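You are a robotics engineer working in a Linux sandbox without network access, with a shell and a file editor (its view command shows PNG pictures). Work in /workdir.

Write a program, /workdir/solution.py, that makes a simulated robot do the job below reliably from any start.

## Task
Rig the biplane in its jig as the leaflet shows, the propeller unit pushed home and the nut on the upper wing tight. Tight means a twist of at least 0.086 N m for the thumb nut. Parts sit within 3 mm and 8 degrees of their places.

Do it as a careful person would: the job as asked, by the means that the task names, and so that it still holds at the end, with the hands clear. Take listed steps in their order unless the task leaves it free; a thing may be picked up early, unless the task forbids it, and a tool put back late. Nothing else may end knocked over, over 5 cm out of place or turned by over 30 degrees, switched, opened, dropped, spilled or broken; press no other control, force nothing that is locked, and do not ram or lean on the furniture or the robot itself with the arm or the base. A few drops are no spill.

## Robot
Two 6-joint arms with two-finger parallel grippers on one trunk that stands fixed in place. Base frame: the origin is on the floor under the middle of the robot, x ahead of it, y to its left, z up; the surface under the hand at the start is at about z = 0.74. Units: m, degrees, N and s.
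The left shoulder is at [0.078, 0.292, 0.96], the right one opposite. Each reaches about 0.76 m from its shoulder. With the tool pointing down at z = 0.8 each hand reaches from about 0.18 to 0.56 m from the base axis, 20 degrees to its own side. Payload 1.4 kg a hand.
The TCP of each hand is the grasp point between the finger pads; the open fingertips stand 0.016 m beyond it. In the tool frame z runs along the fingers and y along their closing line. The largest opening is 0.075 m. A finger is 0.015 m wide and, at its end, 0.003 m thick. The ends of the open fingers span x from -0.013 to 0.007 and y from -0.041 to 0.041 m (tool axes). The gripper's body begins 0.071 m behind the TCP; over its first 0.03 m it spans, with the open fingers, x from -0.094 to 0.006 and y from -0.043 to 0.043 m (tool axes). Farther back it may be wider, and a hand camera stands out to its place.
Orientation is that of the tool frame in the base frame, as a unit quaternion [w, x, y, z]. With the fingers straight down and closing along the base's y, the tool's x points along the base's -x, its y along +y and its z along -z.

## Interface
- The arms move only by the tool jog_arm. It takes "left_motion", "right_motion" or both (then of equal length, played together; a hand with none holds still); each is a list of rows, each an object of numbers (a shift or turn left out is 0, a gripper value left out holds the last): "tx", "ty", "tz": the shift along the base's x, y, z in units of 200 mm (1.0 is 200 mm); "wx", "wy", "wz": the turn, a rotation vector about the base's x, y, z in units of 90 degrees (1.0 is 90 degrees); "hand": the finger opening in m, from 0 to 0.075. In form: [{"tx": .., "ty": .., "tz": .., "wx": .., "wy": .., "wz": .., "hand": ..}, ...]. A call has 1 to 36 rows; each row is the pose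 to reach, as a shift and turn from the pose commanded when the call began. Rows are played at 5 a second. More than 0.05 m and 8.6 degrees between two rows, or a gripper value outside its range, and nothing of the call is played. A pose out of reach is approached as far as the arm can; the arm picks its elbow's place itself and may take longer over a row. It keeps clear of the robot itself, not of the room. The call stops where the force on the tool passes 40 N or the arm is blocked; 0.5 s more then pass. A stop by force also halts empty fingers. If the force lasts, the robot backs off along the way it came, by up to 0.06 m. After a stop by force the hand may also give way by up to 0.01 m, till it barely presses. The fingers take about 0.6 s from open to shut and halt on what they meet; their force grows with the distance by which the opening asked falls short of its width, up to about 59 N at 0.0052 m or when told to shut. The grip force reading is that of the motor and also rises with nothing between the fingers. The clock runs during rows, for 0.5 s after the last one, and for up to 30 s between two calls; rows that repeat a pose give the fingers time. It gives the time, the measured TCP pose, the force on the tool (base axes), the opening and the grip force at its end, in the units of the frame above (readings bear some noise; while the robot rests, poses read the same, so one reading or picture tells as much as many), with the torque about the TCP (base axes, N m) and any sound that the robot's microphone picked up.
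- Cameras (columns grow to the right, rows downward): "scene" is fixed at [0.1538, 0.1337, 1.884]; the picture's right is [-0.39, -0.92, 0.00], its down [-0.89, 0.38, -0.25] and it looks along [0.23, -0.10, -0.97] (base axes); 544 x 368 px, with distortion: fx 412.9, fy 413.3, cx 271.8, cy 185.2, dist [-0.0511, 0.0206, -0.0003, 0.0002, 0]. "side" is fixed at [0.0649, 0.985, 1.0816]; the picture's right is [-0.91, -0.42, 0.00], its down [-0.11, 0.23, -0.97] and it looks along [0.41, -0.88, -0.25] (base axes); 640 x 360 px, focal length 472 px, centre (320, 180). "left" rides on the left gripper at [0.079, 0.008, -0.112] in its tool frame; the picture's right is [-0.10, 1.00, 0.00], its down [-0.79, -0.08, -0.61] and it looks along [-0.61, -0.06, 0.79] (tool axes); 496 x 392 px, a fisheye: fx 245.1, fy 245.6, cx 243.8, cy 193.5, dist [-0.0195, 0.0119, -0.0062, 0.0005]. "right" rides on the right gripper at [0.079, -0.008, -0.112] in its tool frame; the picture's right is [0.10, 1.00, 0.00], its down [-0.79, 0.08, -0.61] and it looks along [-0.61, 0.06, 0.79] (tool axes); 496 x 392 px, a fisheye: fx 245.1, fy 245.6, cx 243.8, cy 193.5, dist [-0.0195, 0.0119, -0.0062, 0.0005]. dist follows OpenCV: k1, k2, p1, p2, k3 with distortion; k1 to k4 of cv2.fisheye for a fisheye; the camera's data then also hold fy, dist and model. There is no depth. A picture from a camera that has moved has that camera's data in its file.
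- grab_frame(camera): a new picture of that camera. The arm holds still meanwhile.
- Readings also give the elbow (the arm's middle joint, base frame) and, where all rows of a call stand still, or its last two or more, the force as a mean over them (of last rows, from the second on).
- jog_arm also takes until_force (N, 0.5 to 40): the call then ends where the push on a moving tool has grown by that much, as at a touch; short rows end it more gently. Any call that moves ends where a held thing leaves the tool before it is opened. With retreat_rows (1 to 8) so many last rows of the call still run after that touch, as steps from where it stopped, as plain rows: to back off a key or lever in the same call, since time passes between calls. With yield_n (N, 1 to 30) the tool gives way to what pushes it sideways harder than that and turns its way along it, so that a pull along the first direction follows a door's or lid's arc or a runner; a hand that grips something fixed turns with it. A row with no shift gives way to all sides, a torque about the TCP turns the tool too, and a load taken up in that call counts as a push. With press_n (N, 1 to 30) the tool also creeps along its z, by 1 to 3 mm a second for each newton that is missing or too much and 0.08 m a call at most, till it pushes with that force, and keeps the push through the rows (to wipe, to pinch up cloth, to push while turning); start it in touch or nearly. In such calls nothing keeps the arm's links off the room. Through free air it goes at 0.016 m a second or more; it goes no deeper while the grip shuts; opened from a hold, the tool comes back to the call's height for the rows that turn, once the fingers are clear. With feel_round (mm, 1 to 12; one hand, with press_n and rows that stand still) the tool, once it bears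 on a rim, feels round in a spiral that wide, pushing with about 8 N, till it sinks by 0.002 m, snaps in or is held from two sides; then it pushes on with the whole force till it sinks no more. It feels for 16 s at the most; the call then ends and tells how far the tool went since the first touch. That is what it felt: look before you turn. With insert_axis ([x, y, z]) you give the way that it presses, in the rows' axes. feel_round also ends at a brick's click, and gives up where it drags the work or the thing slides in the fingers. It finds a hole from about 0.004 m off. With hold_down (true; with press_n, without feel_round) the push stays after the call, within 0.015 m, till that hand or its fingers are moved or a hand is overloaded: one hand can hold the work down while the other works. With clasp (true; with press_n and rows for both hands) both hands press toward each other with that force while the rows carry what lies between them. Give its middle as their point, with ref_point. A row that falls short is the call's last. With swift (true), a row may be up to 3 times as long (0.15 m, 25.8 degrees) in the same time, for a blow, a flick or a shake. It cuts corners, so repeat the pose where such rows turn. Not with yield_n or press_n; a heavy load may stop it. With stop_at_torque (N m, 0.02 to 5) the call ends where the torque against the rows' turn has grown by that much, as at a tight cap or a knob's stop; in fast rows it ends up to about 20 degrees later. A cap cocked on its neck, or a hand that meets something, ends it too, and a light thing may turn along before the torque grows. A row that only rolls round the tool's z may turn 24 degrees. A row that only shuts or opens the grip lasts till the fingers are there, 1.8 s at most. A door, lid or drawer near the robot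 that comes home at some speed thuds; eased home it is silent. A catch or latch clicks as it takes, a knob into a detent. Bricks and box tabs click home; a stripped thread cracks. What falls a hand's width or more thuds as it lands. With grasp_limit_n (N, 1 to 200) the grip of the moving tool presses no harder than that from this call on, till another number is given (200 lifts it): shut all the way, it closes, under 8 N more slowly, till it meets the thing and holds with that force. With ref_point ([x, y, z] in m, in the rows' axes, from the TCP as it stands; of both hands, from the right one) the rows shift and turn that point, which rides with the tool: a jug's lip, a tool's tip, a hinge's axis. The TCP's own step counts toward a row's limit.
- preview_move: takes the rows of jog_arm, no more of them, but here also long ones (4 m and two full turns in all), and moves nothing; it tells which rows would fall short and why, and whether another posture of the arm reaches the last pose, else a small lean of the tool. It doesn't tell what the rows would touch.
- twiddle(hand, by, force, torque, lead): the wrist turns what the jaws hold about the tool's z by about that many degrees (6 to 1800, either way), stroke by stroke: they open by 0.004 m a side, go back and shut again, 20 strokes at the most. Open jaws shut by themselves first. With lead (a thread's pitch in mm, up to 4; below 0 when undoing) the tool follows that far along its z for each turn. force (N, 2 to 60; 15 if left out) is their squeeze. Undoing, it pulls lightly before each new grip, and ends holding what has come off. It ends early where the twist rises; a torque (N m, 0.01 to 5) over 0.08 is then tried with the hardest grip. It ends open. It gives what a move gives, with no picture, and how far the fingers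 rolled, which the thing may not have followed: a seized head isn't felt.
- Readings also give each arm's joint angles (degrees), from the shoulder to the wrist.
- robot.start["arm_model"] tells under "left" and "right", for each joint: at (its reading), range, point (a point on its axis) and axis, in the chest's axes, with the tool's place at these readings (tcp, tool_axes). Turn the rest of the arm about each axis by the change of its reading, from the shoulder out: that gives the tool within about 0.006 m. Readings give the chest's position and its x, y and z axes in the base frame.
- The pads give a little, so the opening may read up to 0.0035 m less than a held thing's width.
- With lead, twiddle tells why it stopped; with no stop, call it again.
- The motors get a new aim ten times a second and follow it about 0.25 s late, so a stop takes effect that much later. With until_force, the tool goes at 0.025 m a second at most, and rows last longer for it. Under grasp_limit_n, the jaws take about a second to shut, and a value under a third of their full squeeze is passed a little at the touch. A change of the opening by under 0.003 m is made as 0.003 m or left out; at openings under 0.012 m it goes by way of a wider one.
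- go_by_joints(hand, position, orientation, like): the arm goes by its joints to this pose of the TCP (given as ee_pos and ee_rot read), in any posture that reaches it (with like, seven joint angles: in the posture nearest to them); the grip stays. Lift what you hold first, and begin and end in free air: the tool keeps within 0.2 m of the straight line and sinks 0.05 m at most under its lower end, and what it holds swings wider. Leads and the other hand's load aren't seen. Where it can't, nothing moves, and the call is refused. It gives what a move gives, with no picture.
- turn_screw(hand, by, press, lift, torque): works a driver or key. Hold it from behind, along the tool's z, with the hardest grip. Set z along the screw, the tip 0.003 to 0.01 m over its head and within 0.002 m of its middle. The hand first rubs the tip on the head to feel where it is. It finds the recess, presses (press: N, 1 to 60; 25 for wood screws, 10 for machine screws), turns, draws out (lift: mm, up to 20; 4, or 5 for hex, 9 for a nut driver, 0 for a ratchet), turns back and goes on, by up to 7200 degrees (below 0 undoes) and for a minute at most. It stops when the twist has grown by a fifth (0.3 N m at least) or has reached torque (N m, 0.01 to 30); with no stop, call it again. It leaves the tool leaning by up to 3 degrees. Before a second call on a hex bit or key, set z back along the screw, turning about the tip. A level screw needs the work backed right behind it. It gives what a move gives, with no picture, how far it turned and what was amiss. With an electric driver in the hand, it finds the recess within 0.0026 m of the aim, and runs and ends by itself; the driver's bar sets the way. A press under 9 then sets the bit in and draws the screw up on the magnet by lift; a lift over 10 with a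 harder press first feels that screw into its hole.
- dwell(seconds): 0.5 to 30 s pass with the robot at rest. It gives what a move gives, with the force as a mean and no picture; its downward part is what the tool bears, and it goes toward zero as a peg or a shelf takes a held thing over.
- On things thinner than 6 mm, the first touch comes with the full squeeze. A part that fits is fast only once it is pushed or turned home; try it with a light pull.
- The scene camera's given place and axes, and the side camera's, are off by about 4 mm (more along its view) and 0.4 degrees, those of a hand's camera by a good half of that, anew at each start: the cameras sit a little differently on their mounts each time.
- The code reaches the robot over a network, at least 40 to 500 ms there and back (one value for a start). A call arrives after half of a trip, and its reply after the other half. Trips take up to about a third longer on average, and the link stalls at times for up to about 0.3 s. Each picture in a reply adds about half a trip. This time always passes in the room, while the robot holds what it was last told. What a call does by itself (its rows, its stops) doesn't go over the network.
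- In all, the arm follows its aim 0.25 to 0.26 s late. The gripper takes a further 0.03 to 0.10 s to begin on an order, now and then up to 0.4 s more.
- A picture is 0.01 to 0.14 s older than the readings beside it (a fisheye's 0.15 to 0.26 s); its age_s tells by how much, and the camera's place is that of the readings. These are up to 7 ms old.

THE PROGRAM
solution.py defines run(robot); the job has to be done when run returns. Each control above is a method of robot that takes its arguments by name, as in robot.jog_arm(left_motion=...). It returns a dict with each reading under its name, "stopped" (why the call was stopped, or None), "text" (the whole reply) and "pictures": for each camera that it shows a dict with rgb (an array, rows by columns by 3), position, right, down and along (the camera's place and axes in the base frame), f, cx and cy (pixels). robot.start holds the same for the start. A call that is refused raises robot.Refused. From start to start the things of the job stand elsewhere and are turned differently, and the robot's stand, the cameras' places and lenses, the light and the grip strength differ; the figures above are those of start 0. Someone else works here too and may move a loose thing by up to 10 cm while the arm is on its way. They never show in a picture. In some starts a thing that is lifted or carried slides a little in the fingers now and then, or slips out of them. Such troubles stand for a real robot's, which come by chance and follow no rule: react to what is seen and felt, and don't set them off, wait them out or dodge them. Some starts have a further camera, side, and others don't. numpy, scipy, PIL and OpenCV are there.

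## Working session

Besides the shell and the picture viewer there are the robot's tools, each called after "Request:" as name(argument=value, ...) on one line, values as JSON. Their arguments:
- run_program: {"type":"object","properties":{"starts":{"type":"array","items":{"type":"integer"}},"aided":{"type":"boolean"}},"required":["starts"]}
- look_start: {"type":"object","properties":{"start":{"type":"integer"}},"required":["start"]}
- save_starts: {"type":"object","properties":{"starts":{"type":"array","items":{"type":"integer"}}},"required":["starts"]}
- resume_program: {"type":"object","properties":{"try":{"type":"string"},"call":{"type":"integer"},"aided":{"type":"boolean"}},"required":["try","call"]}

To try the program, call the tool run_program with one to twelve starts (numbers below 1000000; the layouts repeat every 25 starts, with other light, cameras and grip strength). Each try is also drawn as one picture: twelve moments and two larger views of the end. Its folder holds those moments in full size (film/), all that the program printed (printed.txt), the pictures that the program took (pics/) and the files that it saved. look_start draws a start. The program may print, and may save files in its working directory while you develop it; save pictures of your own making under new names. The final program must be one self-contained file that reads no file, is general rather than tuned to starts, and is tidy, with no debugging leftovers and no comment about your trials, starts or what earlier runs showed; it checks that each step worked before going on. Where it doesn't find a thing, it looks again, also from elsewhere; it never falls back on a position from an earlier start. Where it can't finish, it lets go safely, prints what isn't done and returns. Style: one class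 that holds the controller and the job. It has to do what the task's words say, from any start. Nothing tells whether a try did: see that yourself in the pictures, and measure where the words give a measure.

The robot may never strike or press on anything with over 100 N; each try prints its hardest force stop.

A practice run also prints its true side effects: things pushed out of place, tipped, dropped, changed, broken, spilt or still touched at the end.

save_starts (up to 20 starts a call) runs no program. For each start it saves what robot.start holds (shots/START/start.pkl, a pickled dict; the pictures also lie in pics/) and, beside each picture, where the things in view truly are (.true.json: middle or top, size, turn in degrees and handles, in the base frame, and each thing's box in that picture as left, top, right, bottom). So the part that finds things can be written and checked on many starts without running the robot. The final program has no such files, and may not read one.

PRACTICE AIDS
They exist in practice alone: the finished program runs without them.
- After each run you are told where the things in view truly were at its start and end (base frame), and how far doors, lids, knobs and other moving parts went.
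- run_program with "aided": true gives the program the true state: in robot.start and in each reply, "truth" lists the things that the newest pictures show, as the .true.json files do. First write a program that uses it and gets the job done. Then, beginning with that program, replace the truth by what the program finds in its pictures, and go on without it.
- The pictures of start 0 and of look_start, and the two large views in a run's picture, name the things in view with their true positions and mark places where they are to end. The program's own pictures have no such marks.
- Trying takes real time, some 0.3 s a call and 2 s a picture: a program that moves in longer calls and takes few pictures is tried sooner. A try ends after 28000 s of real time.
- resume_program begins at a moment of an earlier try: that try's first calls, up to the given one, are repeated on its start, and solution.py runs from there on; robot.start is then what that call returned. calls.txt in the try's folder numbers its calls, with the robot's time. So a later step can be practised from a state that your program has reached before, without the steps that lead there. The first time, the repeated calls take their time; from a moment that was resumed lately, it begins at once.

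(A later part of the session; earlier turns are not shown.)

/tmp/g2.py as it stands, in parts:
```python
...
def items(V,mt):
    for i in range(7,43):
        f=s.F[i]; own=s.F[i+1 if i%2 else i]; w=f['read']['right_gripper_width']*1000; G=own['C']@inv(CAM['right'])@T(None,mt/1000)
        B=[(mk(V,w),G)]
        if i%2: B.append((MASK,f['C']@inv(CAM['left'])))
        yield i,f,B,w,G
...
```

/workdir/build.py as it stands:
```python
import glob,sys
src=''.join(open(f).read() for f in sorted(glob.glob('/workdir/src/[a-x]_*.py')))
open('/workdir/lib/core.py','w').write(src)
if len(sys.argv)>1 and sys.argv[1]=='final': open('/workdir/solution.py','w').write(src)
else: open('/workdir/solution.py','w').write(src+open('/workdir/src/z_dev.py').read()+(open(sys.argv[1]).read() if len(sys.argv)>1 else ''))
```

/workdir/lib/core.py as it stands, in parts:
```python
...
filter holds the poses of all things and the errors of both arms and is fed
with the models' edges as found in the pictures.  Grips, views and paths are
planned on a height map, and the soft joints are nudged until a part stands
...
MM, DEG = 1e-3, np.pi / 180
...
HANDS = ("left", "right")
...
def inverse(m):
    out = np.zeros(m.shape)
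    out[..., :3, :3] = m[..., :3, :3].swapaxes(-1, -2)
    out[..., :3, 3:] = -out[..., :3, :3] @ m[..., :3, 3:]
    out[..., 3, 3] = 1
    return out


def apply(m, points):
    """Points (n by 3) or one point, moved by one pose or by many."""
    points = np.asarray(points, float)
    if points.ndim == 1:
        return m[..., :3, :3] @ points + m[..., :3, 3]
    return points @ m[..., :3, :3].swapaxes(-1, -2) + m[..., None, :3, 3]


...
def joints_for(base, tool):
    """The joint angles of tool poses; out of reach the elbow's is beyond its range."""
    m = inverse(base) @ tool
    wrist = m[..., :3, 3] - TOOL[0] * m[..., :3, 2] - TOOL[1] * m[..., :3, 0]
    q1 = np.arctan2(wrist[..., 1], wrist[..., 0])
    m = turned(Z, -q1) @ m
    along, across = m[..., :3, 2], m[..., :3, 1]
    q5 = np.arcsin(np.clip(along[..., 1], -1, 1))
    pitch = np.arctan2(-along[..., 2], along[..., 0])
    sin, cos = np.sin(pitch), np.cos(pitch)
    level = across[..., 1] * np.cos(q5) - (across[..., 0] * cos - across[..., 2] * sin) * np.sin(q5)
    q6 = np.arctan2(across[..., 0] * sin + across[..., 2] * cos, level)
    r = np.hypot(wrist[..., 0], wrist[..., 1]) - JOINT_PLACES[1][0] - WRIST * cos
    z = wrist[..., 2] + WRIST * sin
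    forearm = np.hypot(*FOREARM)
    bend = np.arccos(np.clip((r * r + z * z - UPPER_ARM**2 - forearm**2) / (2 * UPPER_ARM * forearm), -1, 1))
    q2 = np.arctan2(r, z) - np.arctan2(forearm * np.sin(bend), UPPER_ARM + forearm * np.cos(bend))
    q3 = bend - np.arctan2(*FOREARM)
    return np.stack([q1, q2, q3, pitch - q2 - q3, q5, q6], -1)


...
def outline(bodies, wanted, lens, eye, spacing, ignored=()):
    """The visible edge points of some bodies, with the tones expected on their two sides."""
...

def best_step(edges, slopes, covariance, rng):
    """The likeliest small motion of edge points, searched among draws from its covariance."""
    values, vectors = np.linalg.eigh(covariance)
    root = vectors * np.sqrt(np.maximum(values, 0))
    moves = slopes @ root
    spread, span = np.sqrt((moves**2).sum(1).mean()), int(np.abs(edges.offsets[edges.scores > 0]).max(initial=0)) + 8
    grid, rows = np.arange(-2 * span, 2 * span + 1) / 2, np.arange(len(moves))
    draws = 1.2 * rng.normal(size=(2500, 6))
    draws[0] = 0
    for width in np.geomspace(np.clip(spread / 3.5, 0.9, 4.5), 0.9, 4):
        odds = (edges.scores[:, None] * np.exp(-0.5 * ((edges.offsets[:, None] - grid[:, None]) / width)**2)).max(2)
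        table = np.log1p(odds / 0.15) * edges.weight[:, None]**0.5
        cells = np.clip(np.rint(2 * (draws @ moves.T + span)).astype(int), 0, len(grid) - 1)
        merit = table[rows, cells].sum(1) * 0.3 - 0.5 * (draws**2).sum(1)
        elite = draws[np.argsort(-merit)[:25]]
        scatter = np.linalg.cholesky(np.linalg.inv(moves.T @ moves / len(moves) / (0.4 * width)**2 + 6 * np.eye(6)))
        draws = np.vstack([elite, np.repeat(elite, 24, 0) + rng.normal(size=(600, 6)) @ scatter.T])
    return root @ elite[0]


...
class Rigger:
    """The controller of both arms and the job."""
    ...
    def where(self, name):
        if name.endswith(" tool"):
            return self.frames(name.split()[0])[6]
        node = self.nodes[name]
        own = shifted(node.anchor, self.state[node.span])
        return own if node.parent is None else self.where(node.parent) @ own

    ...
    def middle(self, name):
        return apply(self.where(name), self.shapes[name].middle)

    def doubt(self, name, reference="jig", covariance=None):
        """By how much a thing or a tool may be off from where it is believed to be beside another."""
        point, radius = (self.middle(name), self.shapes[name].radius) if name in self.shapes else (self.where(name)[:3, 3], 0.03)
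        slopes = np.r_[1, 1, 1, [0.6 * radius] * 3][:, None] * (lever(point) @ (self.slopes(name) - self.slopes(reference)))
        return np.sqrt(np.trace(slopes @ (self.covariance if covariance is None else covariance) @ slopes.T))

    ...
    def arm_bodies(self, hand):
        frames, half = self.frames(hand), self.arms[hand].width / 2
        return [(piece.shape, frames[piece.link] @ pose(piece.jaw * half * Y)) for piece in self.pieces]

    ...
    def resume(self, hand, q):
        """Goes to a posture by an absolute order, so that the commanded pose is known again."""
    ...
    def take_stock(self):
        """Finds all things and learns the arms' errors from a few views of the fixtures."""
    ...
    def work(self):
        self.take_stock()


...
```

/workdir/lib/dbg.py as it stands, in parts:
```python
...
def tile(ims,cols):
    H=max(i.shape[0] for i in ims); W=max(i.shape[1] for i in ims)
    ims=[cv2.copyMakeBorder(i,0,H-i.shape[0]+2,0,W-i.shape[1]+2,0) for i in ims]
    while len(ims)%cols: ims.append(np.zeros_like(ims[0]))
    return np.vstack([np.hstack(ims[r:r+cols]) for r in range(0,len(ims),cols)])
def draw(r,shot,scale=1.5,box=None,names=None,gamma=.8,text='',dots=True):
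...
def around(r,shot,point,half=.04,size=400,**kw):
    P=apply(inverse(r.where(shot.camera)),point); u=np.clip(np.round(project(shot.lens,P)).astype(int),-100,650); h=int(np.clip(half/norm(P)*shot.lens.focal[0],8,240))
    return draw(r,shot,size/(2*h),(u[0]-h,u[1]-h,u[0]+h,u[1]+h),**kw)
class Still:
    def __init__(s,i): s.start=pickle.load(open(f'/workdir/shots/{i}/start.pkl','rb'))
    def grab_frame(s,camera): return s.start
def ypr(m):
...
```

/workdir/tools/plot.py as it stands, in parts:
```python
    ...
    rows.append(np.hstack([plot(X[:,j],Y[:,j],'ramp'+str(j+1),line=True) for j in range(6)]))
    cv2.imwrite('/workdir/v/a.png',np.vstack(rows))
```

View /workdir/start0/pics/000_side.png

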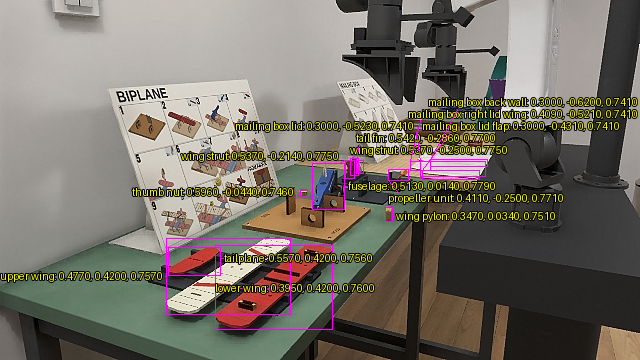

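```bash
cd /workdir && head -5 runs/009_start36/calls.txt; ls runs/009_start36; cat > src/z_dev.py <<'EOF'


# ======================================================= development harness
import os, pickle, time, traceback, json
np.set_printoptions(precision=2, suppress=True, linewidth=200)
KEEP_OUT = ("robot", "shapes", "pieces")


def log(*a):
    with open("log.txt", "a") as f:
        print("[%d]" % Spy.calls, *a, file=f)


def ypr(m):
    return Rotation.from_matrix(m[:3, :3]).as_euler("ZYX", degrees=True)


def mmdeg(v):
    return np.r_[v[:3] / MM, v[3:] / DEG]


class Spy:
    calls = 0

    def __init__(s, robot):
        s._r, s.start, s.Refused, s.last = robot, robot.start, robot.Refused, robot.start

    def __getattr__(s, k):
        f = getattr(s._r, k)

        def call(**kw):
            Spy.calls += 1
            try:
                reply = f(**kw)
            except s.Refused as e:
                log("REFUSED", k, str(e)[:300])
                raise
            if k != "grab_frame":
                s.last = reply
            if reply.get("stopped") or "out of reach" in reply["text"]:
                log("STOP", k, reply["text"][:400].replace("\n", " | "))
            with open("replies.pkl", "ab") as g:
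                pickle.dump((Spy.calls, k, kw, {a: b for a, b in reply.items() if a != "pictures"}), g)
            return reply
        return call


class Dev(Rigger):
    def memory(self):
        return {k: v for k, v in vars(self).items() if k not in KEEP_OUT}

    def snap(self, shot):
        os.makedirs("snaps", exist_ok=True)
        light = Bag(**{**vars(shot), "image": shot.image.astype(np.uint8)})
        memory = {**self.memory(), "covariance": self.covariance.astype(np.float32)}
        pickle.dump((memory, light), open("snaps/%04d.pkl" % shot.call, "wb"))

    def shoot(self, camera):
        shot = super().shoot(camera)
        shot.call = Spy.calls
        self.snap(shot)
        return shot

    def look(self, camera, *a, **k):
        t = time.process_time()
        shot = super().look(camera, *a, **k)
        self.snap(shot)
        log("look", camera, "q %.2f" % (shot.quality or 0), " ".join("%s %d/%.2f" % (n[:7], s.count, s.fit) for n, s in shot.seen.items() if s.count > 3),
            "%.1fs" % (time.process_time() - t))
        return shot

    def search(self, shot, name, *a, **k):
        found = super().search(shot, name, *a, **k)
        log("search", name, shot.camera, found, *((self.relative(name),) if found else ()))
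        self.snap(shot)
        return found

    def relative(self, name, reference="jig"):
        m = inverse(self.where(reference)) @ self.where(name)
        return np.r_[m[:3, 3] / MM, ypr(m)]

    def checkpoint(self, label):
        os.makedirs("marks", exist_ok=True)
        pickle.dump(self.memory(), open("marks/%04d.pkl" % Spy.calls, "wb"))
        log("MARK", label, "clock", self.robot.last.get("clock"))


def make(robot, cls):
    robot = Spy(robot)
    if os.path.exists("/workdir/resume.txt"):
        folder, call = open("/workdir/resume.txt").read().split()
        Spy.calls = int(call)
        robot.start = pickle.load(open("/workdir/runs/%s/start.pkl" % folder, "rb"))
        pickle.dump(robot.start, open("start.pkl", "wb"))
        r = cls(robot)
        vars(r).update(pickle.load(open("/workdir/runs/%s/marks/%04d.pkl" % (folder, int(call)), "rb")))
        return r, True
    pickle.dump(robot.start, open("start.pkl", "wb"))
    return cls(robot), False


def run(robot):
    r, resumed = make(robot, globals().get("Trial", Dev))
    try:
        r.work() if not hasattr(r, "trial") else r.trial(resumed)
    except Exception:
        log(traceback.format_exc())
        print(traceback.format_exc()[-600:])
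    r.checkpoint("end")
EOF
cat >> lib/dbg.py <<'EOF'

def load(run,call):
    """Rigger and shot of a snapshot"""
    run=glob.glob('/workdir/runs/%s*'%run)[0]
    if not hasattr(load,'r'): load.r=Rigger(Still(0))
    r=Rigger.__new__(Rigger); vars(r).update(vars(load.r))
    mem,shot=pickle.load(open(f'{run}/snaps/{int(call):04d}.pkl','rb')); vars(r).update(mem); r.covariance=r.covariance.astype(float); shot.image=shot.image.astype(np.float32)
    return r,shot
def mark_of(run,call):
    run=glob.glob('/workdir/runs/%s*'%run)[0]
    r=Rigger(Still(0)); vars(r).update(pickle.load(open(f'{run}/marks/{int(call):04d}.pkl','rb'))); return r
def snaps(run): return sorted(int(f[-8:-4]) for f in glob.glob('/workdir/runs/%s*/snaps/*.pkl'%run))
def replies(run):
    out=[]
    with open(glob.glob('/workdir/runs/%s*'%run)[0]+'/replies.pkl','rb') as f:
        while True:
            try: out.append(pickle.load(f))
            except EOFError: return out
def mmdeg(v): return np.r_[v[:3]/MM,v[3:]/DEG]
EOF
cat > tools/sn.py <<'EOF'
"""sn.py run cols scale call[:name[:half_mm]]... -> v/a.png ; 'all' for every snapshot; suffix ! = no dots"""
import sys; sys.path.insert(0,'/workdir/lib')
from dbg import *
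run,cols,scale=sys.argv[1],int(sys.argv[2]),float(sys.argv[3]); items=sys.argv[4:]
if items==['all']: items=list(map(str,snaps(run)))
ims=[]
for it in items:
    dots=not it.endswith('!'); a=it.rstrip('!').split(':'); r,shot=load(run,a[0])
    if len(a)==1: ims.append(draw(r,shot,scale,text='%s %s'%(a[0],shot.camera),dots=dots))
    else:
        nm=a[1].replace('_',' '); off=np.array(eval(a[3]))*MM if len(a)>3 else None
        p=apply(r.where(nm),off) if off is not None else r.where(nm)[:3,3] if nm.endswith('tool') else r.middle(nm)
        ims.append(around(r,shot,p,float(a[2])*MM if len(a)>2 else .05,int(400*scale),text='%s %s'%(a[0],shot.camera),dots=dots))
cv2.imwrite('/workdir/v/a.png',tile(ims,cols))
EOF
cat > /tmp/tr1.py <<'EOF'

class Trial(Dev):
    def trial(self, resumed):
        self.take_stock()
        for n in self.present: log(n, self.relative(n), "%.2f" % (self.doubt(n)/MM))
        for h in HANDS: log(h, self.state[self.arms[h].errors]/DEG, self.doubt(h+" tool")/MM, self.arms[h].bias/DEG, self.arms[h].band/DEG)
EOF
python3 build.py /tmp/tr1.py
```

```text
1 1.0 s jog_arm
2 4.2 s jog_arm
3 4.3 s grab_frame
4 8.8 s jog_arm
5 8.9 s grab_frame
calls.txt
data.pkl
film
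film.png
pics
poses.pkl
printed.txt
solution.py
```

Request:
run_program(starts=[0,9])

```text
start 0: the program ran to its end; ended at 72 s after 24 calls; force stops 0; side effects: none; picture: runs/010_start0/film.png
truly, at the start (base frame, m): lower wing middle [0.395, 0.42, 0.76], turned -90.0 degrees; upper wing middle [0.477, 0.42, 0.757], turned -90.0 degrees; tailplane middle [0.557, 0.42, 0.756], turned -90.0 degrees; fuselage middle [0.513, 0.014, 0.779], turned 15.0 degrees; wing strut middle [0.537, -0.214, 0.775], turned -90.0 degrees; wing strut middle [0.537, -0.25, 0.775], turned -90.0 degrees; wing pylon middle [0.347, 0.034, 0.751], turned -166.0 degrees; tail fin middle [0.542, -0.286, 0.77], turned -90.0 degrees; propeller unit middle [0.411, -0.25, 0.771], turned -90.0 degrees; thumb nut middle [0.596, -0.044, 0.746], turned 96.0 degrees; mailing box lid flap middle [0.3, -0.431, 0.741], turned to 0.0 degrees (shut 90.0, open 0.0); mailing box lid middle [0.3, -0.523, 0.741], turned to 0.0 degrees (shut 90.0, open 0.0); mailing box left lid wing middle [0.191, -0.521, 0.741], turned to 0.0 degrees (shut 90.0, open 0.0); mailing box right lid wing middle [0.409, -0.521, 0.741], turned to 0.0 degrees (shut 90.0, open 0.0); mailing box back wall middle [0.3, -0.62, 0.741], turned to -0.0 degrees (shut 90.0, open 0.0); mailing box left back ear middle [0.181, -0.621, 0.741], turned to 0.0 degrees (shut 90.0, open 0.0)
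truly, at the end (base frame, m): lower wing middle [0.395, 0.42, 0.76], turned -90.0 degrees; upper wing middle [0.477, 0.42, 0.757], turned -90.0 degrees; tailplane middle [0.557, 0.42, 0.756], turned -90.0 degrees; fuselage middle [0.513, 0.014, 0.779], turned 15.0 degrees; wing strut middle [0.537, -0.214, 0.775], turned -90.0 degrees; wing strut middle [0.537, -0.25, 0.775], turned -90.0 degrees; wing pylon middle [0.347, 0.034, 0.751], turned -166.0 degrees; tail fin middle [0.542, -0.286, 0.77], turned -90.0 degrees; propeller unit middle [0.411, -0.25, 0.771], turned -90.0 degrees; thumb nut middle [0.596, -0.044, 0.746], turned 96.0 degrees; mailing box lid flap middle [0.3, -0.431, 0.741], turned to 0.0 degrees (shut 90.0, open 0.0); mailing box left lid wing middle [0.191, -0.521, 0.741], turned to 0.0 degrees (shut 90.0, open 0.0); mailing box lid middle [0.3, -0.523, 0.741], turned to 0.0 degrees (shut 90.0, open 0.0); mailing box left back ear middle [0.181, -0.621, 0.741], turned to 0.0 degrees (shut 90.0, open 0.0); mailing box right lid wing middle [0.409, -0.521, 0.741], turned to 0.0 degrees (shut 90.0, open 0.0); mailing box back wall middle [0.3, -0.62, 0.741], turned to -0.0 degrees (shut 90.0, open 0.0)
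truly, parts that move: mailing box lid flap turns from 90 (shut) to 0 (open) degrees: 0 at the start, 0 to 0 on the way, 0 at the end; mailing box lid turns from 90 (shut) to 0 (open) degrees: 0 at the start, 0 to 0 on the way, 0 at the end; mailing box left lid wing turns from 90 (shut) to 0 (open) degrees: 0 at the start, 0 to 0 on the way, 0 at the end; mailing box right lid wing turns from 90 (shut) to 0 (open) degrees: 0 at the start, 0 to 0 on the way, 0 at the end; mailing box back wall turns from 90 (shut) to 0 (open) degrees: -0 at the start, -0 to -0 on the way, -0 at the end; mailing box left back ear turns from 90 (shut) to 0 (open) degrees: 0 at the start, 0 to 0 on the way, 0 at the end; mailing box right back ear turns from 90 (shut) to 0 (open) degrees: 0 at the start, 0 to 0 on the way, 0 at the end

start 9: the program ran to its end; ended at 75 s after 25 calls; force stops 0; side effects: none; picture: runs/010_start9/film.png
truly, at the start (base frame, m): lower wing middle [0.395, 0.27, 0.76], turned -90.0 degrees; upper wing middle [0.477, 0.27, 0.757], turned -90.0 degrees; tailplane middle [0.557, 0.27, 0.756], turned -90.0 degrees; fuselage middle [0.547, 0.071, 0.775], turned -98.0 degrees; wing strut middle [0.537, -0.364, 0.775], turned -90.0 degrees; wing strut middle [0.537, -0.4, 0.775], turned -90.0 degrees; wing pylon middle [0.615, -0.305, 0.751], turned -146.0 degrees; tail fin middle [0.542, -0.436, 0.77], turned -90.0 degrees; propeller unit middle [0.411, -0.4, 0.771], turned -90.0 degrees; thumb nut middle [0.56, -0.174, 0.746], turned 9.0 degrees; mailing box lid flap middle [0.3, -0.581, 0.741], turned to 0.0 degrees (shut 90.0, open 0.0); mailing box left lid wing middle [0.191, -0.671, 0.741], turned to 0.0 degrees (shut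 90.0, open 0.0); mailing box lid middle [0.3, -0.673, 0.741], turned to 0.0 degrees (shut 90.0, open 0.0); mailing box right lid wing middle [0.409, -0.671, 0.741], turned to 0.0 degrees (shut 90.0, open 0.0); mailing box left back ear middle [0.181, -0.771, 0.741], turned to 0.0 degrees (shut 90.0, open 0.0); mailing box back wall middle [0.3, -0.77, 0.741], turned to -0.0 degrees (shut 90.0, open 0.0)
truly, at the end (base frame, m): lower wing middle [0.395, 0.27, 0.76], turned -90.0 degrees; upper wing middle [0.477, 0.27, 0.757], turned -90.0 degrees; tailplane middle [0.557, 0.27, 0.756], turned -90.0 degrees; fuselage middle [0.547, 0.071, 0.775], turned -98.0 degrees; wing strut middle [0.537, -0.364, 0.775], turned -90.0 degrees; wing strut middle [0.537, -0.4, 0.775], turned -90.0 degrees; wing pylon middle [0.615, -0.305, 0.751], turned -146.0 degrees; tail fin middle [0.542, -0.436, 0.77], turned -90.0 degrees; propeller unit middle [0.411, -0.4, 0.771], turned -90.0 degrees; thumb nut middle [0.56, -0.174, 0.746], turned 9.0 degrees; mailing box lid flap middle [0.3, -0.581, 0.741], turned to 0.0 degrees (shut 90.0, open 0.0); mailing box left lid wing middle [0.191, -0.671, 0.741], turned to 0.0 degrees (shut 90.0, open 0.0); mailing box lid middle [0.3, -0.673, 0.741], turned to 0.0 degrees (shut 90.0, open 0.0)
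truly, parts that move: mailing box lid flap turns from 90 (shut) to 0 (open) degrees: 0 at the start, 0 to 0 on the way, 0 at the end; mailing box left lid wing turns from 90 (shut) to 0 (open) degrees: 0 at the start, 0 to 0 on the way, 0 at the end; mailing box lid turns from 90 (shut) to 0 (open) degrees: 0 at the start, 0 to 0 on the way, 0 at the end; mailing box right lid wing turns from 90 (shut) to 0 (open) degrees: 0 at the start, 0 to 0 on the way, 0 at the end; mailing box left back ear turns from 90 (shut) to 0 (open) degrees: 0 at the start, 0 to 0 on the way, 0 at the end; mailing box back wall turns from 90 (shut) to 0 (open) degrees: -0 at the start, -0 to -0 on the way, -0 at the end; pendant lamp rocker turns from -7 (shut) to 7 (open) degrees: 7 at the start, 7 to 7 on the way, 7 at the end; ceiling lamp rocker turns from -7 (shut) to 7 (open) degrees: 7 at the start, 7 to 7 on the way, 7 at the end
```

```bash
cd /workdir && cat runs/010_start0/log.txt; cat runs/010_start0/calls.txt | tail -30 | tr '\n' ';'; python3 tools/sn.py 010_start0 4 1 all
```

```text
[3] search fuselage scene True [  62.17 -143.28   28.41  105.52   12.44    0.55]
[3] search propeller scene True [ -44.16 -361.95   36.55   -0.09  -15.42    8.77]
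[3] search pylon scene True [-117.26  -79.05    1.63  105.88   -3.86   -7.55]
[3] search nut scene True [ 132.02 -159.72    1.07    0.22   -6.03   -3.05]
[4] look left q 0.66 jig 115/0.61 bench 46/0.57 rack 33/0.79 stand 26/0.86 leaflet 31/0.84 lower w 48/0.55 tailpla 10/0.69 upper w 34/0.72 fuselag 58/0.65 pylon 10/0.77 nut 4/0.53 0.6s
[5] look right q 0.67 jig 67/0.56 bench 40/0.54 stand 54/0.81 tray 34/0.79 leaflet 25/0.83 left st 7/0.61 fuselag 55/0.65 propell 25/0.53 pylon 10/0.79 0.5s
[7] look left q 0.68 jig 146/0.65 bench 21/0.55 stand 37/0.84 tray 30/0.83 fuselag 83/0.63 pylon 17/0.69 leaflet 27/0.85 left st 7/0.82 right s 6/0.76 propell 15/0.66 nut 13/0.50 0.4s
[9] look left q 0.73 jig 29/0.78 bench 37/0.73 rack 60/0.80 tailpla 36/0.65 fuselag 5/0.40 leaflet 37/0.83 lower w 114/0.58 upper w 59/0.84 0.3s
[11] look left q 0.55 jig 186/0.55 bench 19/0.55 rack 29/0.51 stand 14/0.51 lower w 69/0.31 upper w 40/0.64 fuselag 173/0.64 leaflet 42/0.82 0.2s
[13] look left q 0.52 jig 7/0.81 bench 9/0.82 rack 63/0.58 lower w 157/0.36 tailpla 31/0.42 upper w 104/0.73 leaflet 11/0.56 0.2s
[17] look right q 0.66 jig 170/0.68 bench 23/0.52 rack 40/0.63 stand 29/0.88 lower w 47/0.47 tailpla 11/0.76 upper w 36/0.79 fuselag 121/0.67 pylon 22/0.60 leaflet 30/0.83 0.3s
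[19] look right q 0.75 bench 43/0.71 rack 7/0.56 stand 67/0.76 tray 86/0.88 tailpla 8/0.83 left st 21/0.67 fuselag 53/0.62 leaflet 18/0.76 fin 17/0.84 right s 22/0.66 propell 47/0.66 0.3s
[21] look right q 0.62 jig 165/0.52 bench 34/0.60 rack 17/0.48 stand 120/0.69 tray 67/0.84 lower w 9/0.59 tailpla 12/0.61 fin 12/0.72 left st 13/0.76 right s 16/0.63 upper w 25/0.61 fuselag 95/0.60 propell 46/0.53 pylon 37/0.67 leaflet 26/0.85 0.2s
[23] look right q 0.71 jig 29/0.58 bench 15/0.86 stand 103/0.74 tray 104/0.81 fin 18/0.72 left st 32/0.73 right s 30/0.65 fuselag 30/0.57 propell 43/0.56 0.1s
[24] jig [0. 0. 0. 0. 0. 0.] 0.00
[24] bench [ 1.19 -1.26  0.18  0.14  0.05  0.03] 0.50
[24] rack [-70.19 304.58   0.21   0.03   0.     0.01] 0.42
[24] stand [  12.57 -215.26    0.15   -0.06    0.      0.01] 0.30
[24] tray [  71.51 -365.45    0.17   -0.11   -0.01    0.01] 0.44
[24] lower wing [-69.86 304.9   14.67  -0.04  -0.33  -0.06] 0.71
[24] tailplane [ 92.03 304.96  14.82   0.03   0.01  -0.16] 0.74
[24] fin [  72.52 -401.41    5.36   -0.46    0.53   -0.35] 0.86
[24] left strut [  71.11 -329.48    4.78   -1.01   -0.01   -0.17] 0.72
[24] right strut [  71.41 -365.39    4.91   -1.24   -0.35   -0.14] 0.80
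[24] upper wing [ 11.84 304.86  15.04   0.12  -0.59   0.08] 0.60
[24] leaflet [250.22  76.46   0.    -0.4    1.26  -0.1 ] 0.53
[24] fuselage [  58.65 -143.05   31.76  105.34   10.97    4.68] 0.38
[24] propeller [ -43.61 -365.22   31.19   -0.5    -1.61    2.26] 0.68
[24] pylon [-118.8   -81.24   -0.    105.06   -0.78    0.05] 0.50
[24] nut [ 131.77 -160.32    1.01    0.24   -4.91   -4.12] 2.24
[24] left [ 0.11  0.76 -0.53  0.5  -0.07 -0.67  0.    0.02  0.1   0.49  0.45  0.54 -0.01 -0.    0.   -0.    0.01 -0.01] 2.2087062489021934 [ 0.08  0.14 -0.12  0.06 -0.03  0.05] [0.54 1.33 1.   1.21 1.31 0.91]
[24] right [ 0.03  0.39 -0.3  -0.02 -0.33  1.95  0.    0.03  0.06  0.35  0.75  0.44  0.   -0.   -0.   -0.    0.   -0.01] 2.389698942319542 [ 0.02  0.14 -0.12  0.02 -0.04  0.03] [0.44 1.42 1.07 1.38 1.16 0.93]
[24] MARK end clock 72.0
1 1.8 s go_by_joints;2 2.9 s go_by_joints;3 3.0 s grab_frame;4 5.8 s grab_frame;5 6.5 s grab_frame;6 13.6 s jog_arm;7 13.7 s grab_frame;8 19.5 s jog_arm;9 19.6 s grab_frame;10 28.2 s jog_arm;11 28.3 s grab_frame;12 33.6 s jog_arm;13 33.7 s grab_frame;14 38.8 s jog_arm;15 47.1 s jog_arm;16 49.1 s jog_arm;17 49.1 s grab_frame;18 54.6 s jog_arm;19 54.6 s grab_frame;20 61.3 s jog_arm;21 61.4 s grab_frame;22 66.3 s jog_arm;23 66.4 s grab_frame;24 72.0 s jog_arm;
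```

View /workdir/v/a.png

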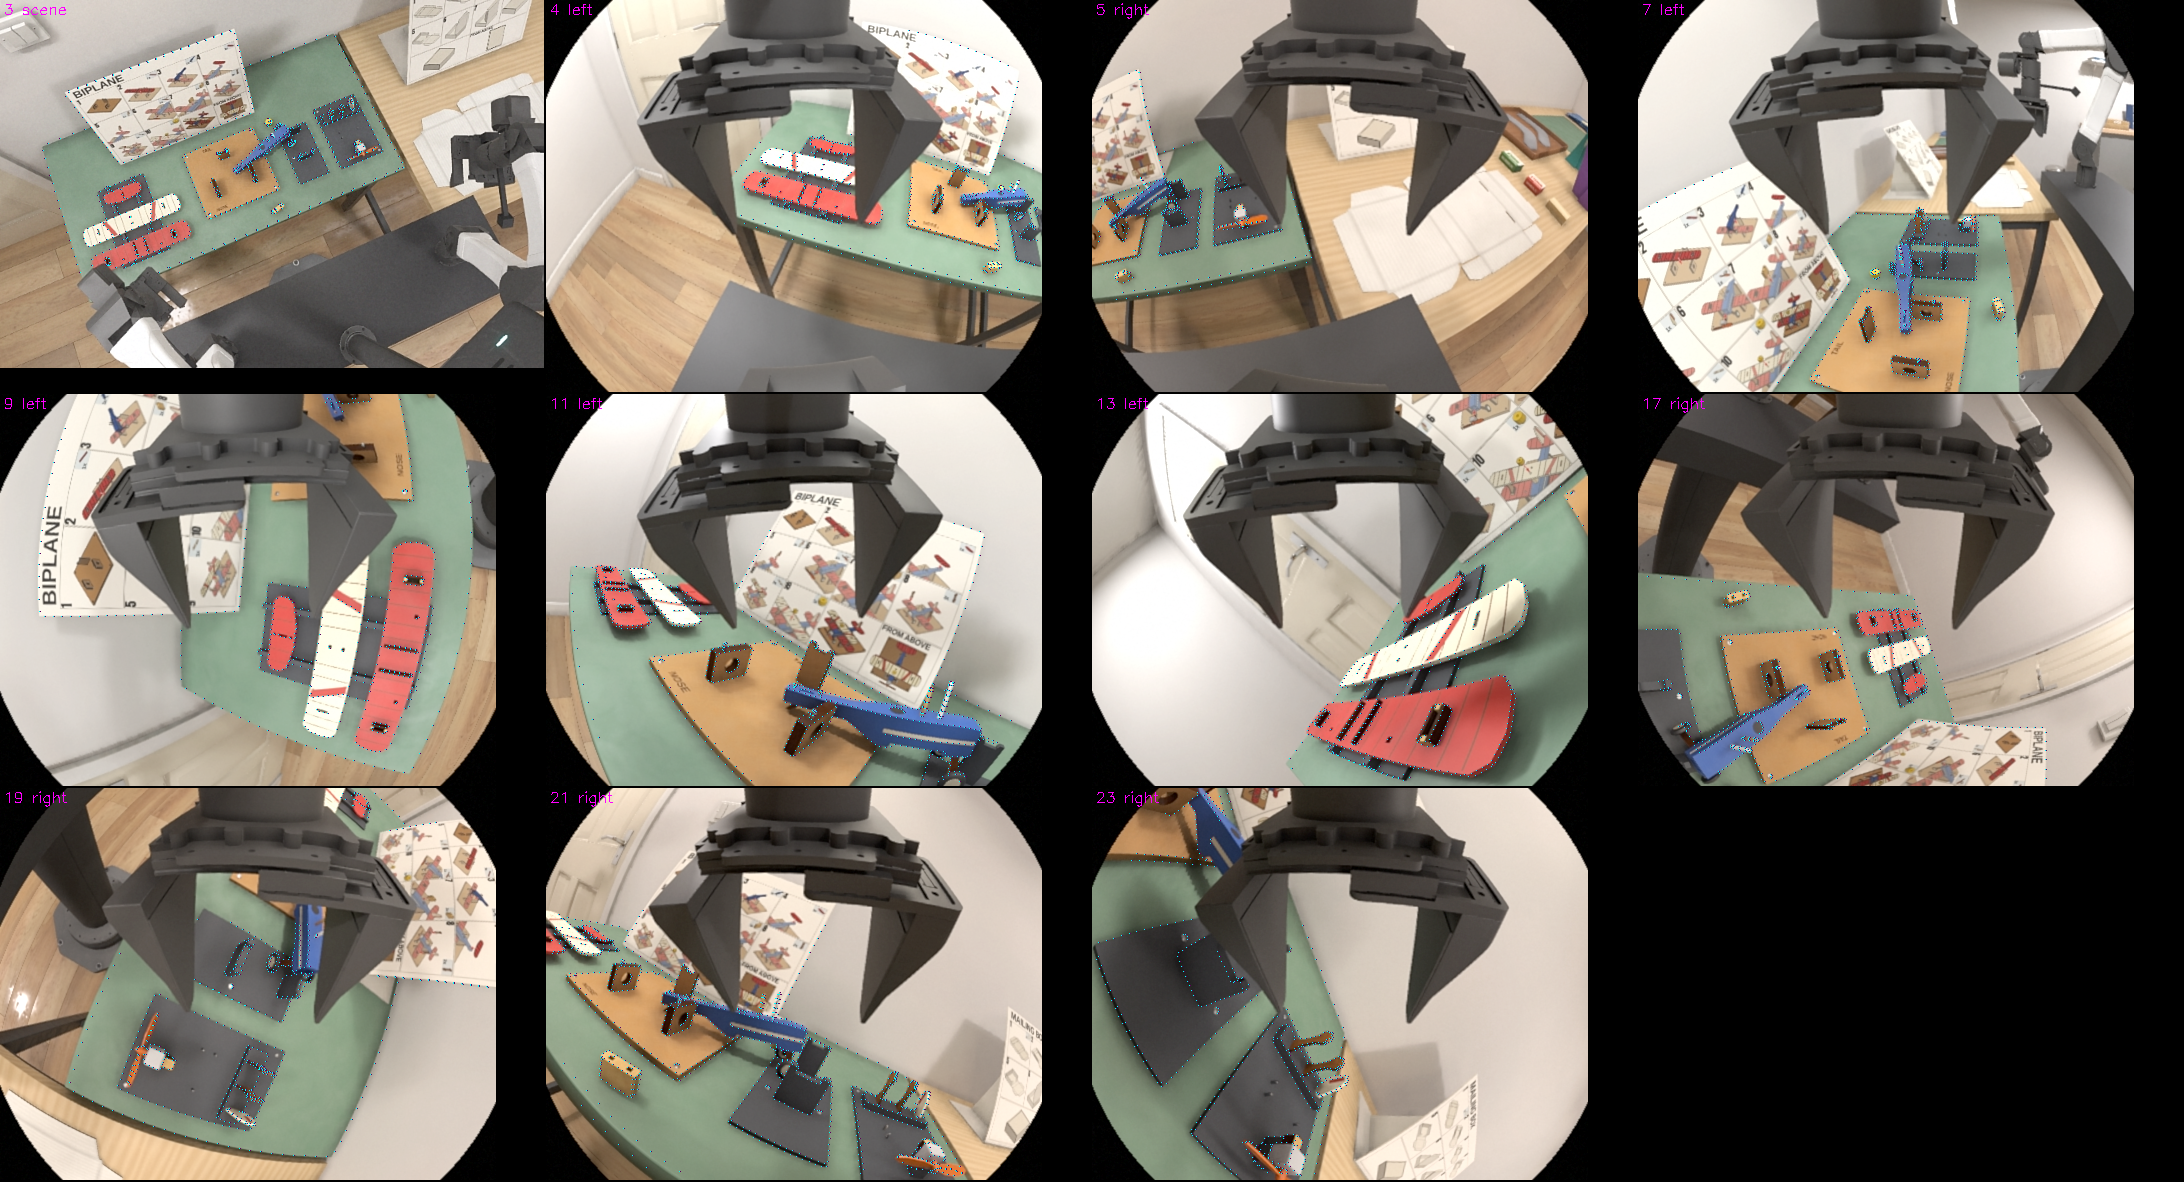

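```bash
cd /workdir && cut -c1-200 runs/010_start9/log.txt | grep -v "^\[..\] look"; python3 tools/sn.py 010_start9 3 1.2 3 4 7
```

```text
[3] search fuselage scene True [ 37.65 114.38  33.08 -10.37  15.69  -4.27]
[3] search propeller scene True [ -41.98 -364.25   30.49   -0.03   -1.36    2.44]
[3] search pylon scene True [ 149.07 -268.51    1.36  121.56   -4.36   -0.52]
[3] search nut scene True [  93.86 -135.77    0.31    4.71    0.33   -1.91]
[4] look left q 0.67 jig 110/0.64 bench 47/0.76 rack 24/0.73 leaflet 27/0.72 lower w 54/0.62 upper w 29/0.73 fuselag 57/0.51 nut 8/0.60 0.5s
[5] look right q 0.73 jig 115/0.60 bench 56/0.80 rack 6/0.57 stand 49/0.87 tray 48/0.83 leaflet 31/0.87 fin 7/0.82 left st 4/0.36 right s 7/0.45 upper w 3/0.58 fuselag 51/0.56 propell 27/0.47 nut 11/0
[8] look left q 0.73 jig 173/0.72 bench 25/0.75 stand 60/0.88 tray 30/0.87 fuselag 99/0.64 leaflet 28/0.65 lower w 30/0.62 upper w 18/0.76 propell 20/0.67 pylon 8/0.80 nut 19/0.65 0.5s
[25] jig [0. 0. 0. 0. 0. 0.] 0.00
[25] bench [-2.89  0.05 -0.23  0.13 -0.02 -0.  ] 0.49
[25] rack [-71.09 304.47  -0.04   0.24   0.01   0.01] 0.43
[25] stand [  13.16 -215.38   -0.14   -0.04    0.01    0.01] 0.29
[25] tray [  71.9  -364.86   -0.08    0.      0.01    0.02] 0.44
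[25] lower wing [-70.83 304.29  15.13   0.25  -0.44  -0.02] 0.76
[25] tailplane [ 91.3  305.56  14.57  -0.16  -0.1   -0.11] 0.79
[25] fin [  73.64 -401.16    4.97   -0.12    0.06   -0.19] 0.96
[25] left strut [  71.36 -329.29    4.5    -2.22    0.     -0.58] 0.75
[25] right strut [  71.07 -364.8     4.52   -2.61    0.05   -0.34] 0.88
[25] upper wing [ 10.95 304.78  15.08   0.33  -0.68   0.12] 0.57
[25] leaflet [264.28  25.64  -0.18  -0.54   0.41  -0.15] 0.56
[25] fuselage [ 38.5  111.94  30.95  -9.87  14.09  -8.49] 0.45
[25] propeller [ -43.67 -364.96   31.08   -1.19    0.22    0.37] 0.77
[25] pylon [ 151.35 -270.44   -0.34  123.85    0.24   -1.35] 0.78
[25] nut [  94.55 -139.18    1.74    3.77    8.32   -7.88] 0.90
[25] left [ 0.14 -0.12  0.06  4.12 -1.58 -3.2  -0.    0.03  0.07  0.26  0.65  0.53  0.    0.    0.    0.   -0.   -0.  ] 2.3818233957071917 [-0.01  0.07 -0.07 -0.01  0.03  0.01] [0.45 1.35 1.01 1.5  1.
[25] right [-0.14 -0.36  0.5  -5.13 -0.15 -0.67  0.    0.02  0.06  0.43  0.6   0.51  0.01 -0.    0.    0.02  0.   -0.02] 2.327759683589279 [ 0.02  0.   -0.06 -0.1  -0.01  0.01] [0.43 1.41 1.06 1.16 1.
[25] MARK end clock 75.0Traceback (most recent call last):
  File "/workdir/tools/sn.py", line 8, in <module>
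    dots=not it.endswith('!'); a=it.rstrip('!').split(':'); r,shot=load(run,a[0])
                                                                   ~~~~^^^^^^^^^^
  File "/workdir/lib/dbg.py", line 33, in load
    mem,shot=pickle.load(open(f'{run}/snaps/{int(call):04d}.pkl','rb')); vars(r).update(mem); r.covariance=r.covariance.astype(float); shot.image=shot.image.astype(np.float32)
                         ~~~~^^^^^^^^^^^^^^^^^^^^^^^^^^^^^^^^^^^^^^^^^
FileNotFoundError: [Errno 2] No such file or directory: '/workdir/runs/010_start9/snaps/0007.pkl'
```

View /workdir/v/a.png

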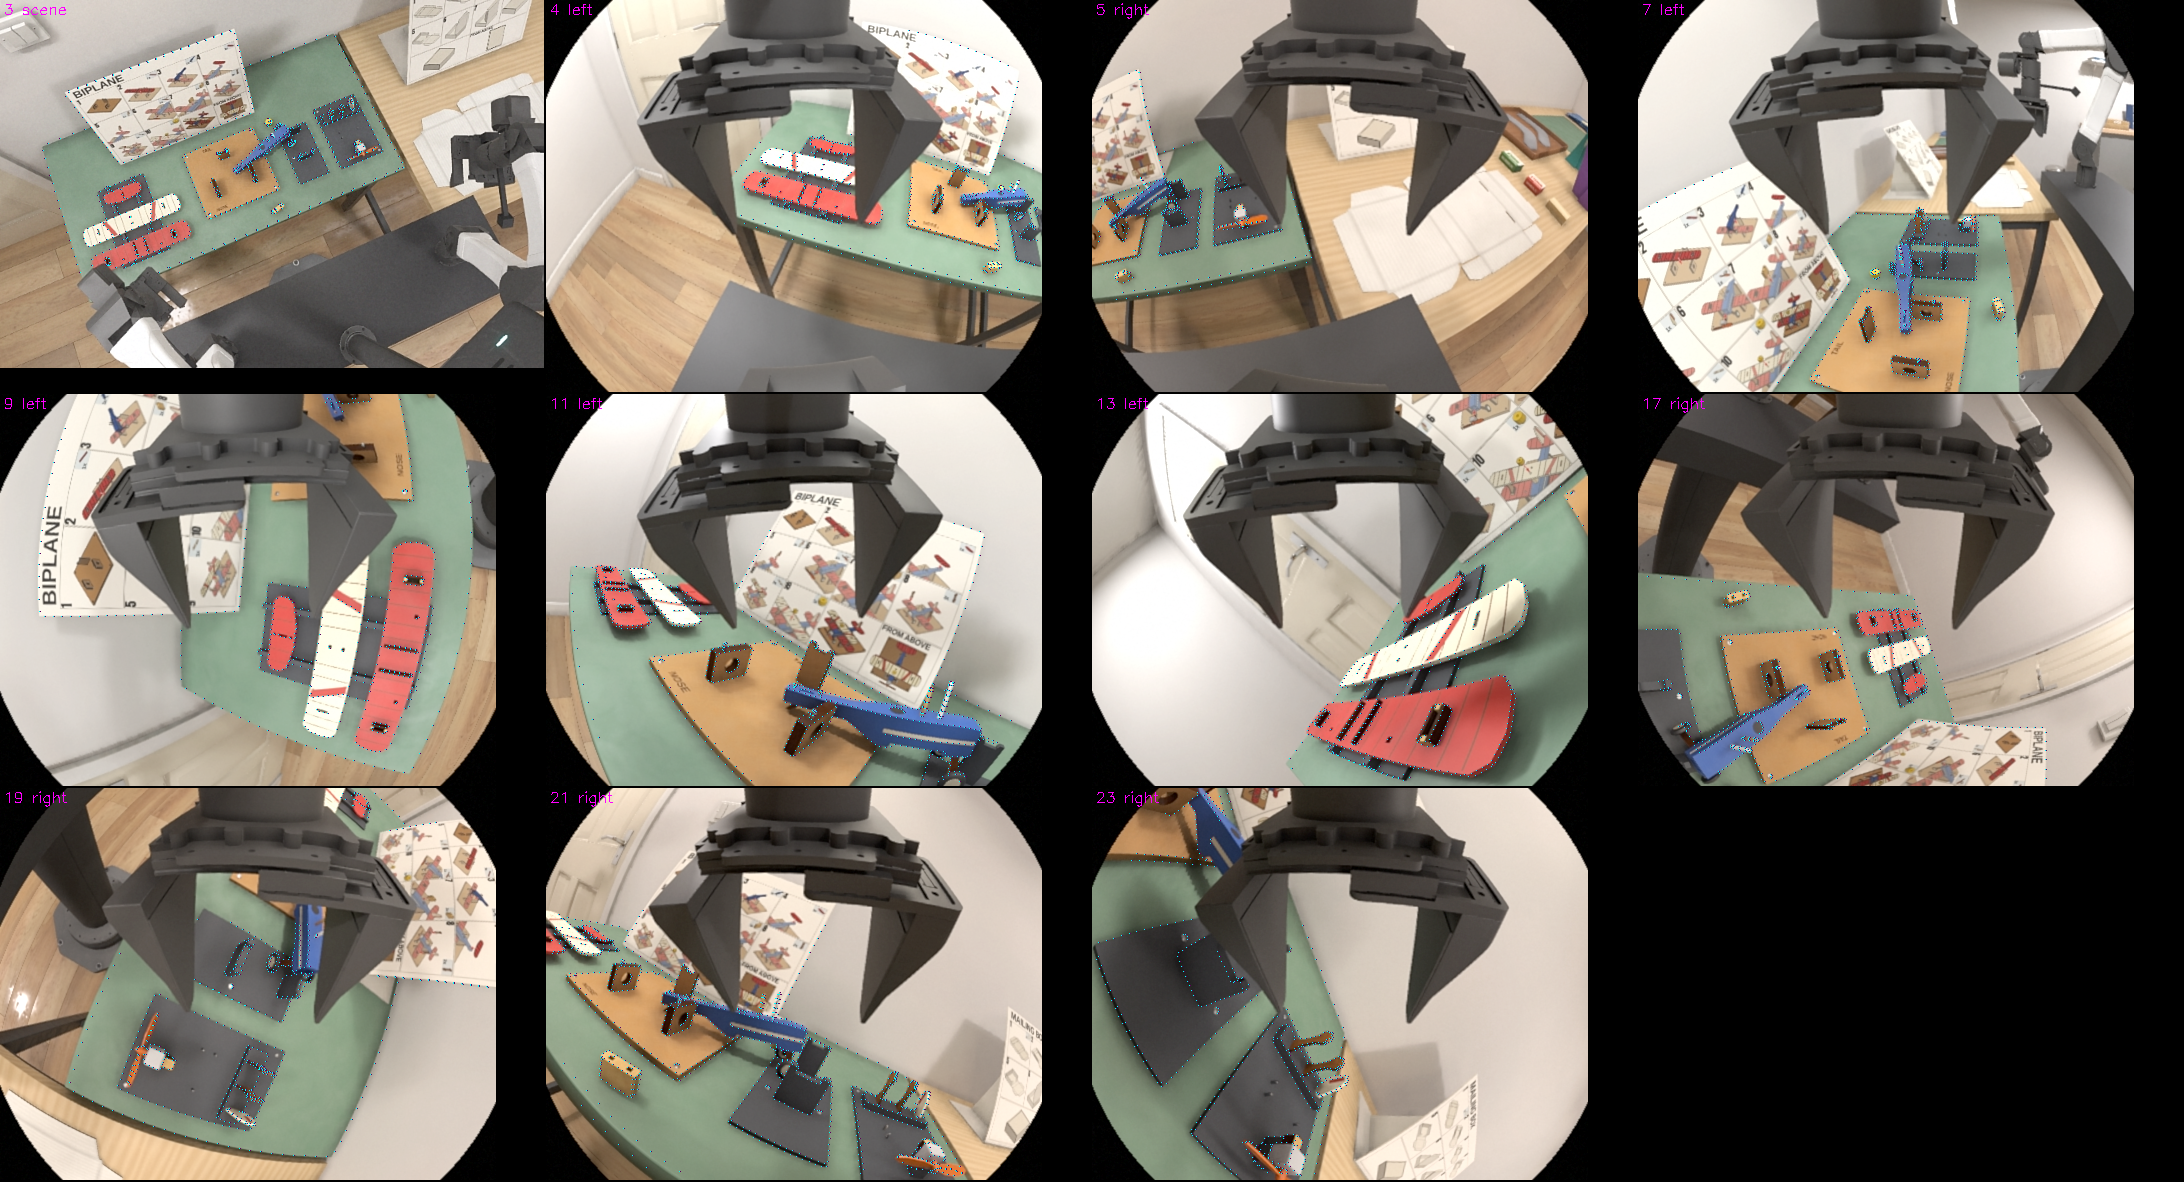

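```bash
cd /workdir && sed -i "s#^run,cols#import os; os.path.exists('/workdir/v/a.png') and os.remove('/workdir/v/a.png')\nrun,cols#" tools/sn.py && cat > /tmp/f1.py <<'EOF'
import sys; sys.path.insert(0,'/workdir/lib')
from dbg import *
ims=[]
for run,c in (('010_start0',13),('010_start0',23)):
    r,shot=load(run,c); h=shot.camera
    B=r.arm_bodies(h); e=outline(B,[0,1,3,4],shot.lens,r.where(h),2)
    x0,y0,x1,y1=150,140,350,290; s=4.5
    im=draw(r,shot,s,(x0,y0,x1,y1),dots=False,gamma=.6)[::-1,::-1].copy()
    for u in (e.pixel-[x0,y0]+.5)*s-.5: cv2.circle(im,tuple(np.int32(u)),1,(0,255,255),-1)
    ims.append(im[::-1,::-1])
cv2.imwrite('v/a.png',tile(ims,2))
EOF
python3 /tmp/f1.py
```

```text
(no output)
```

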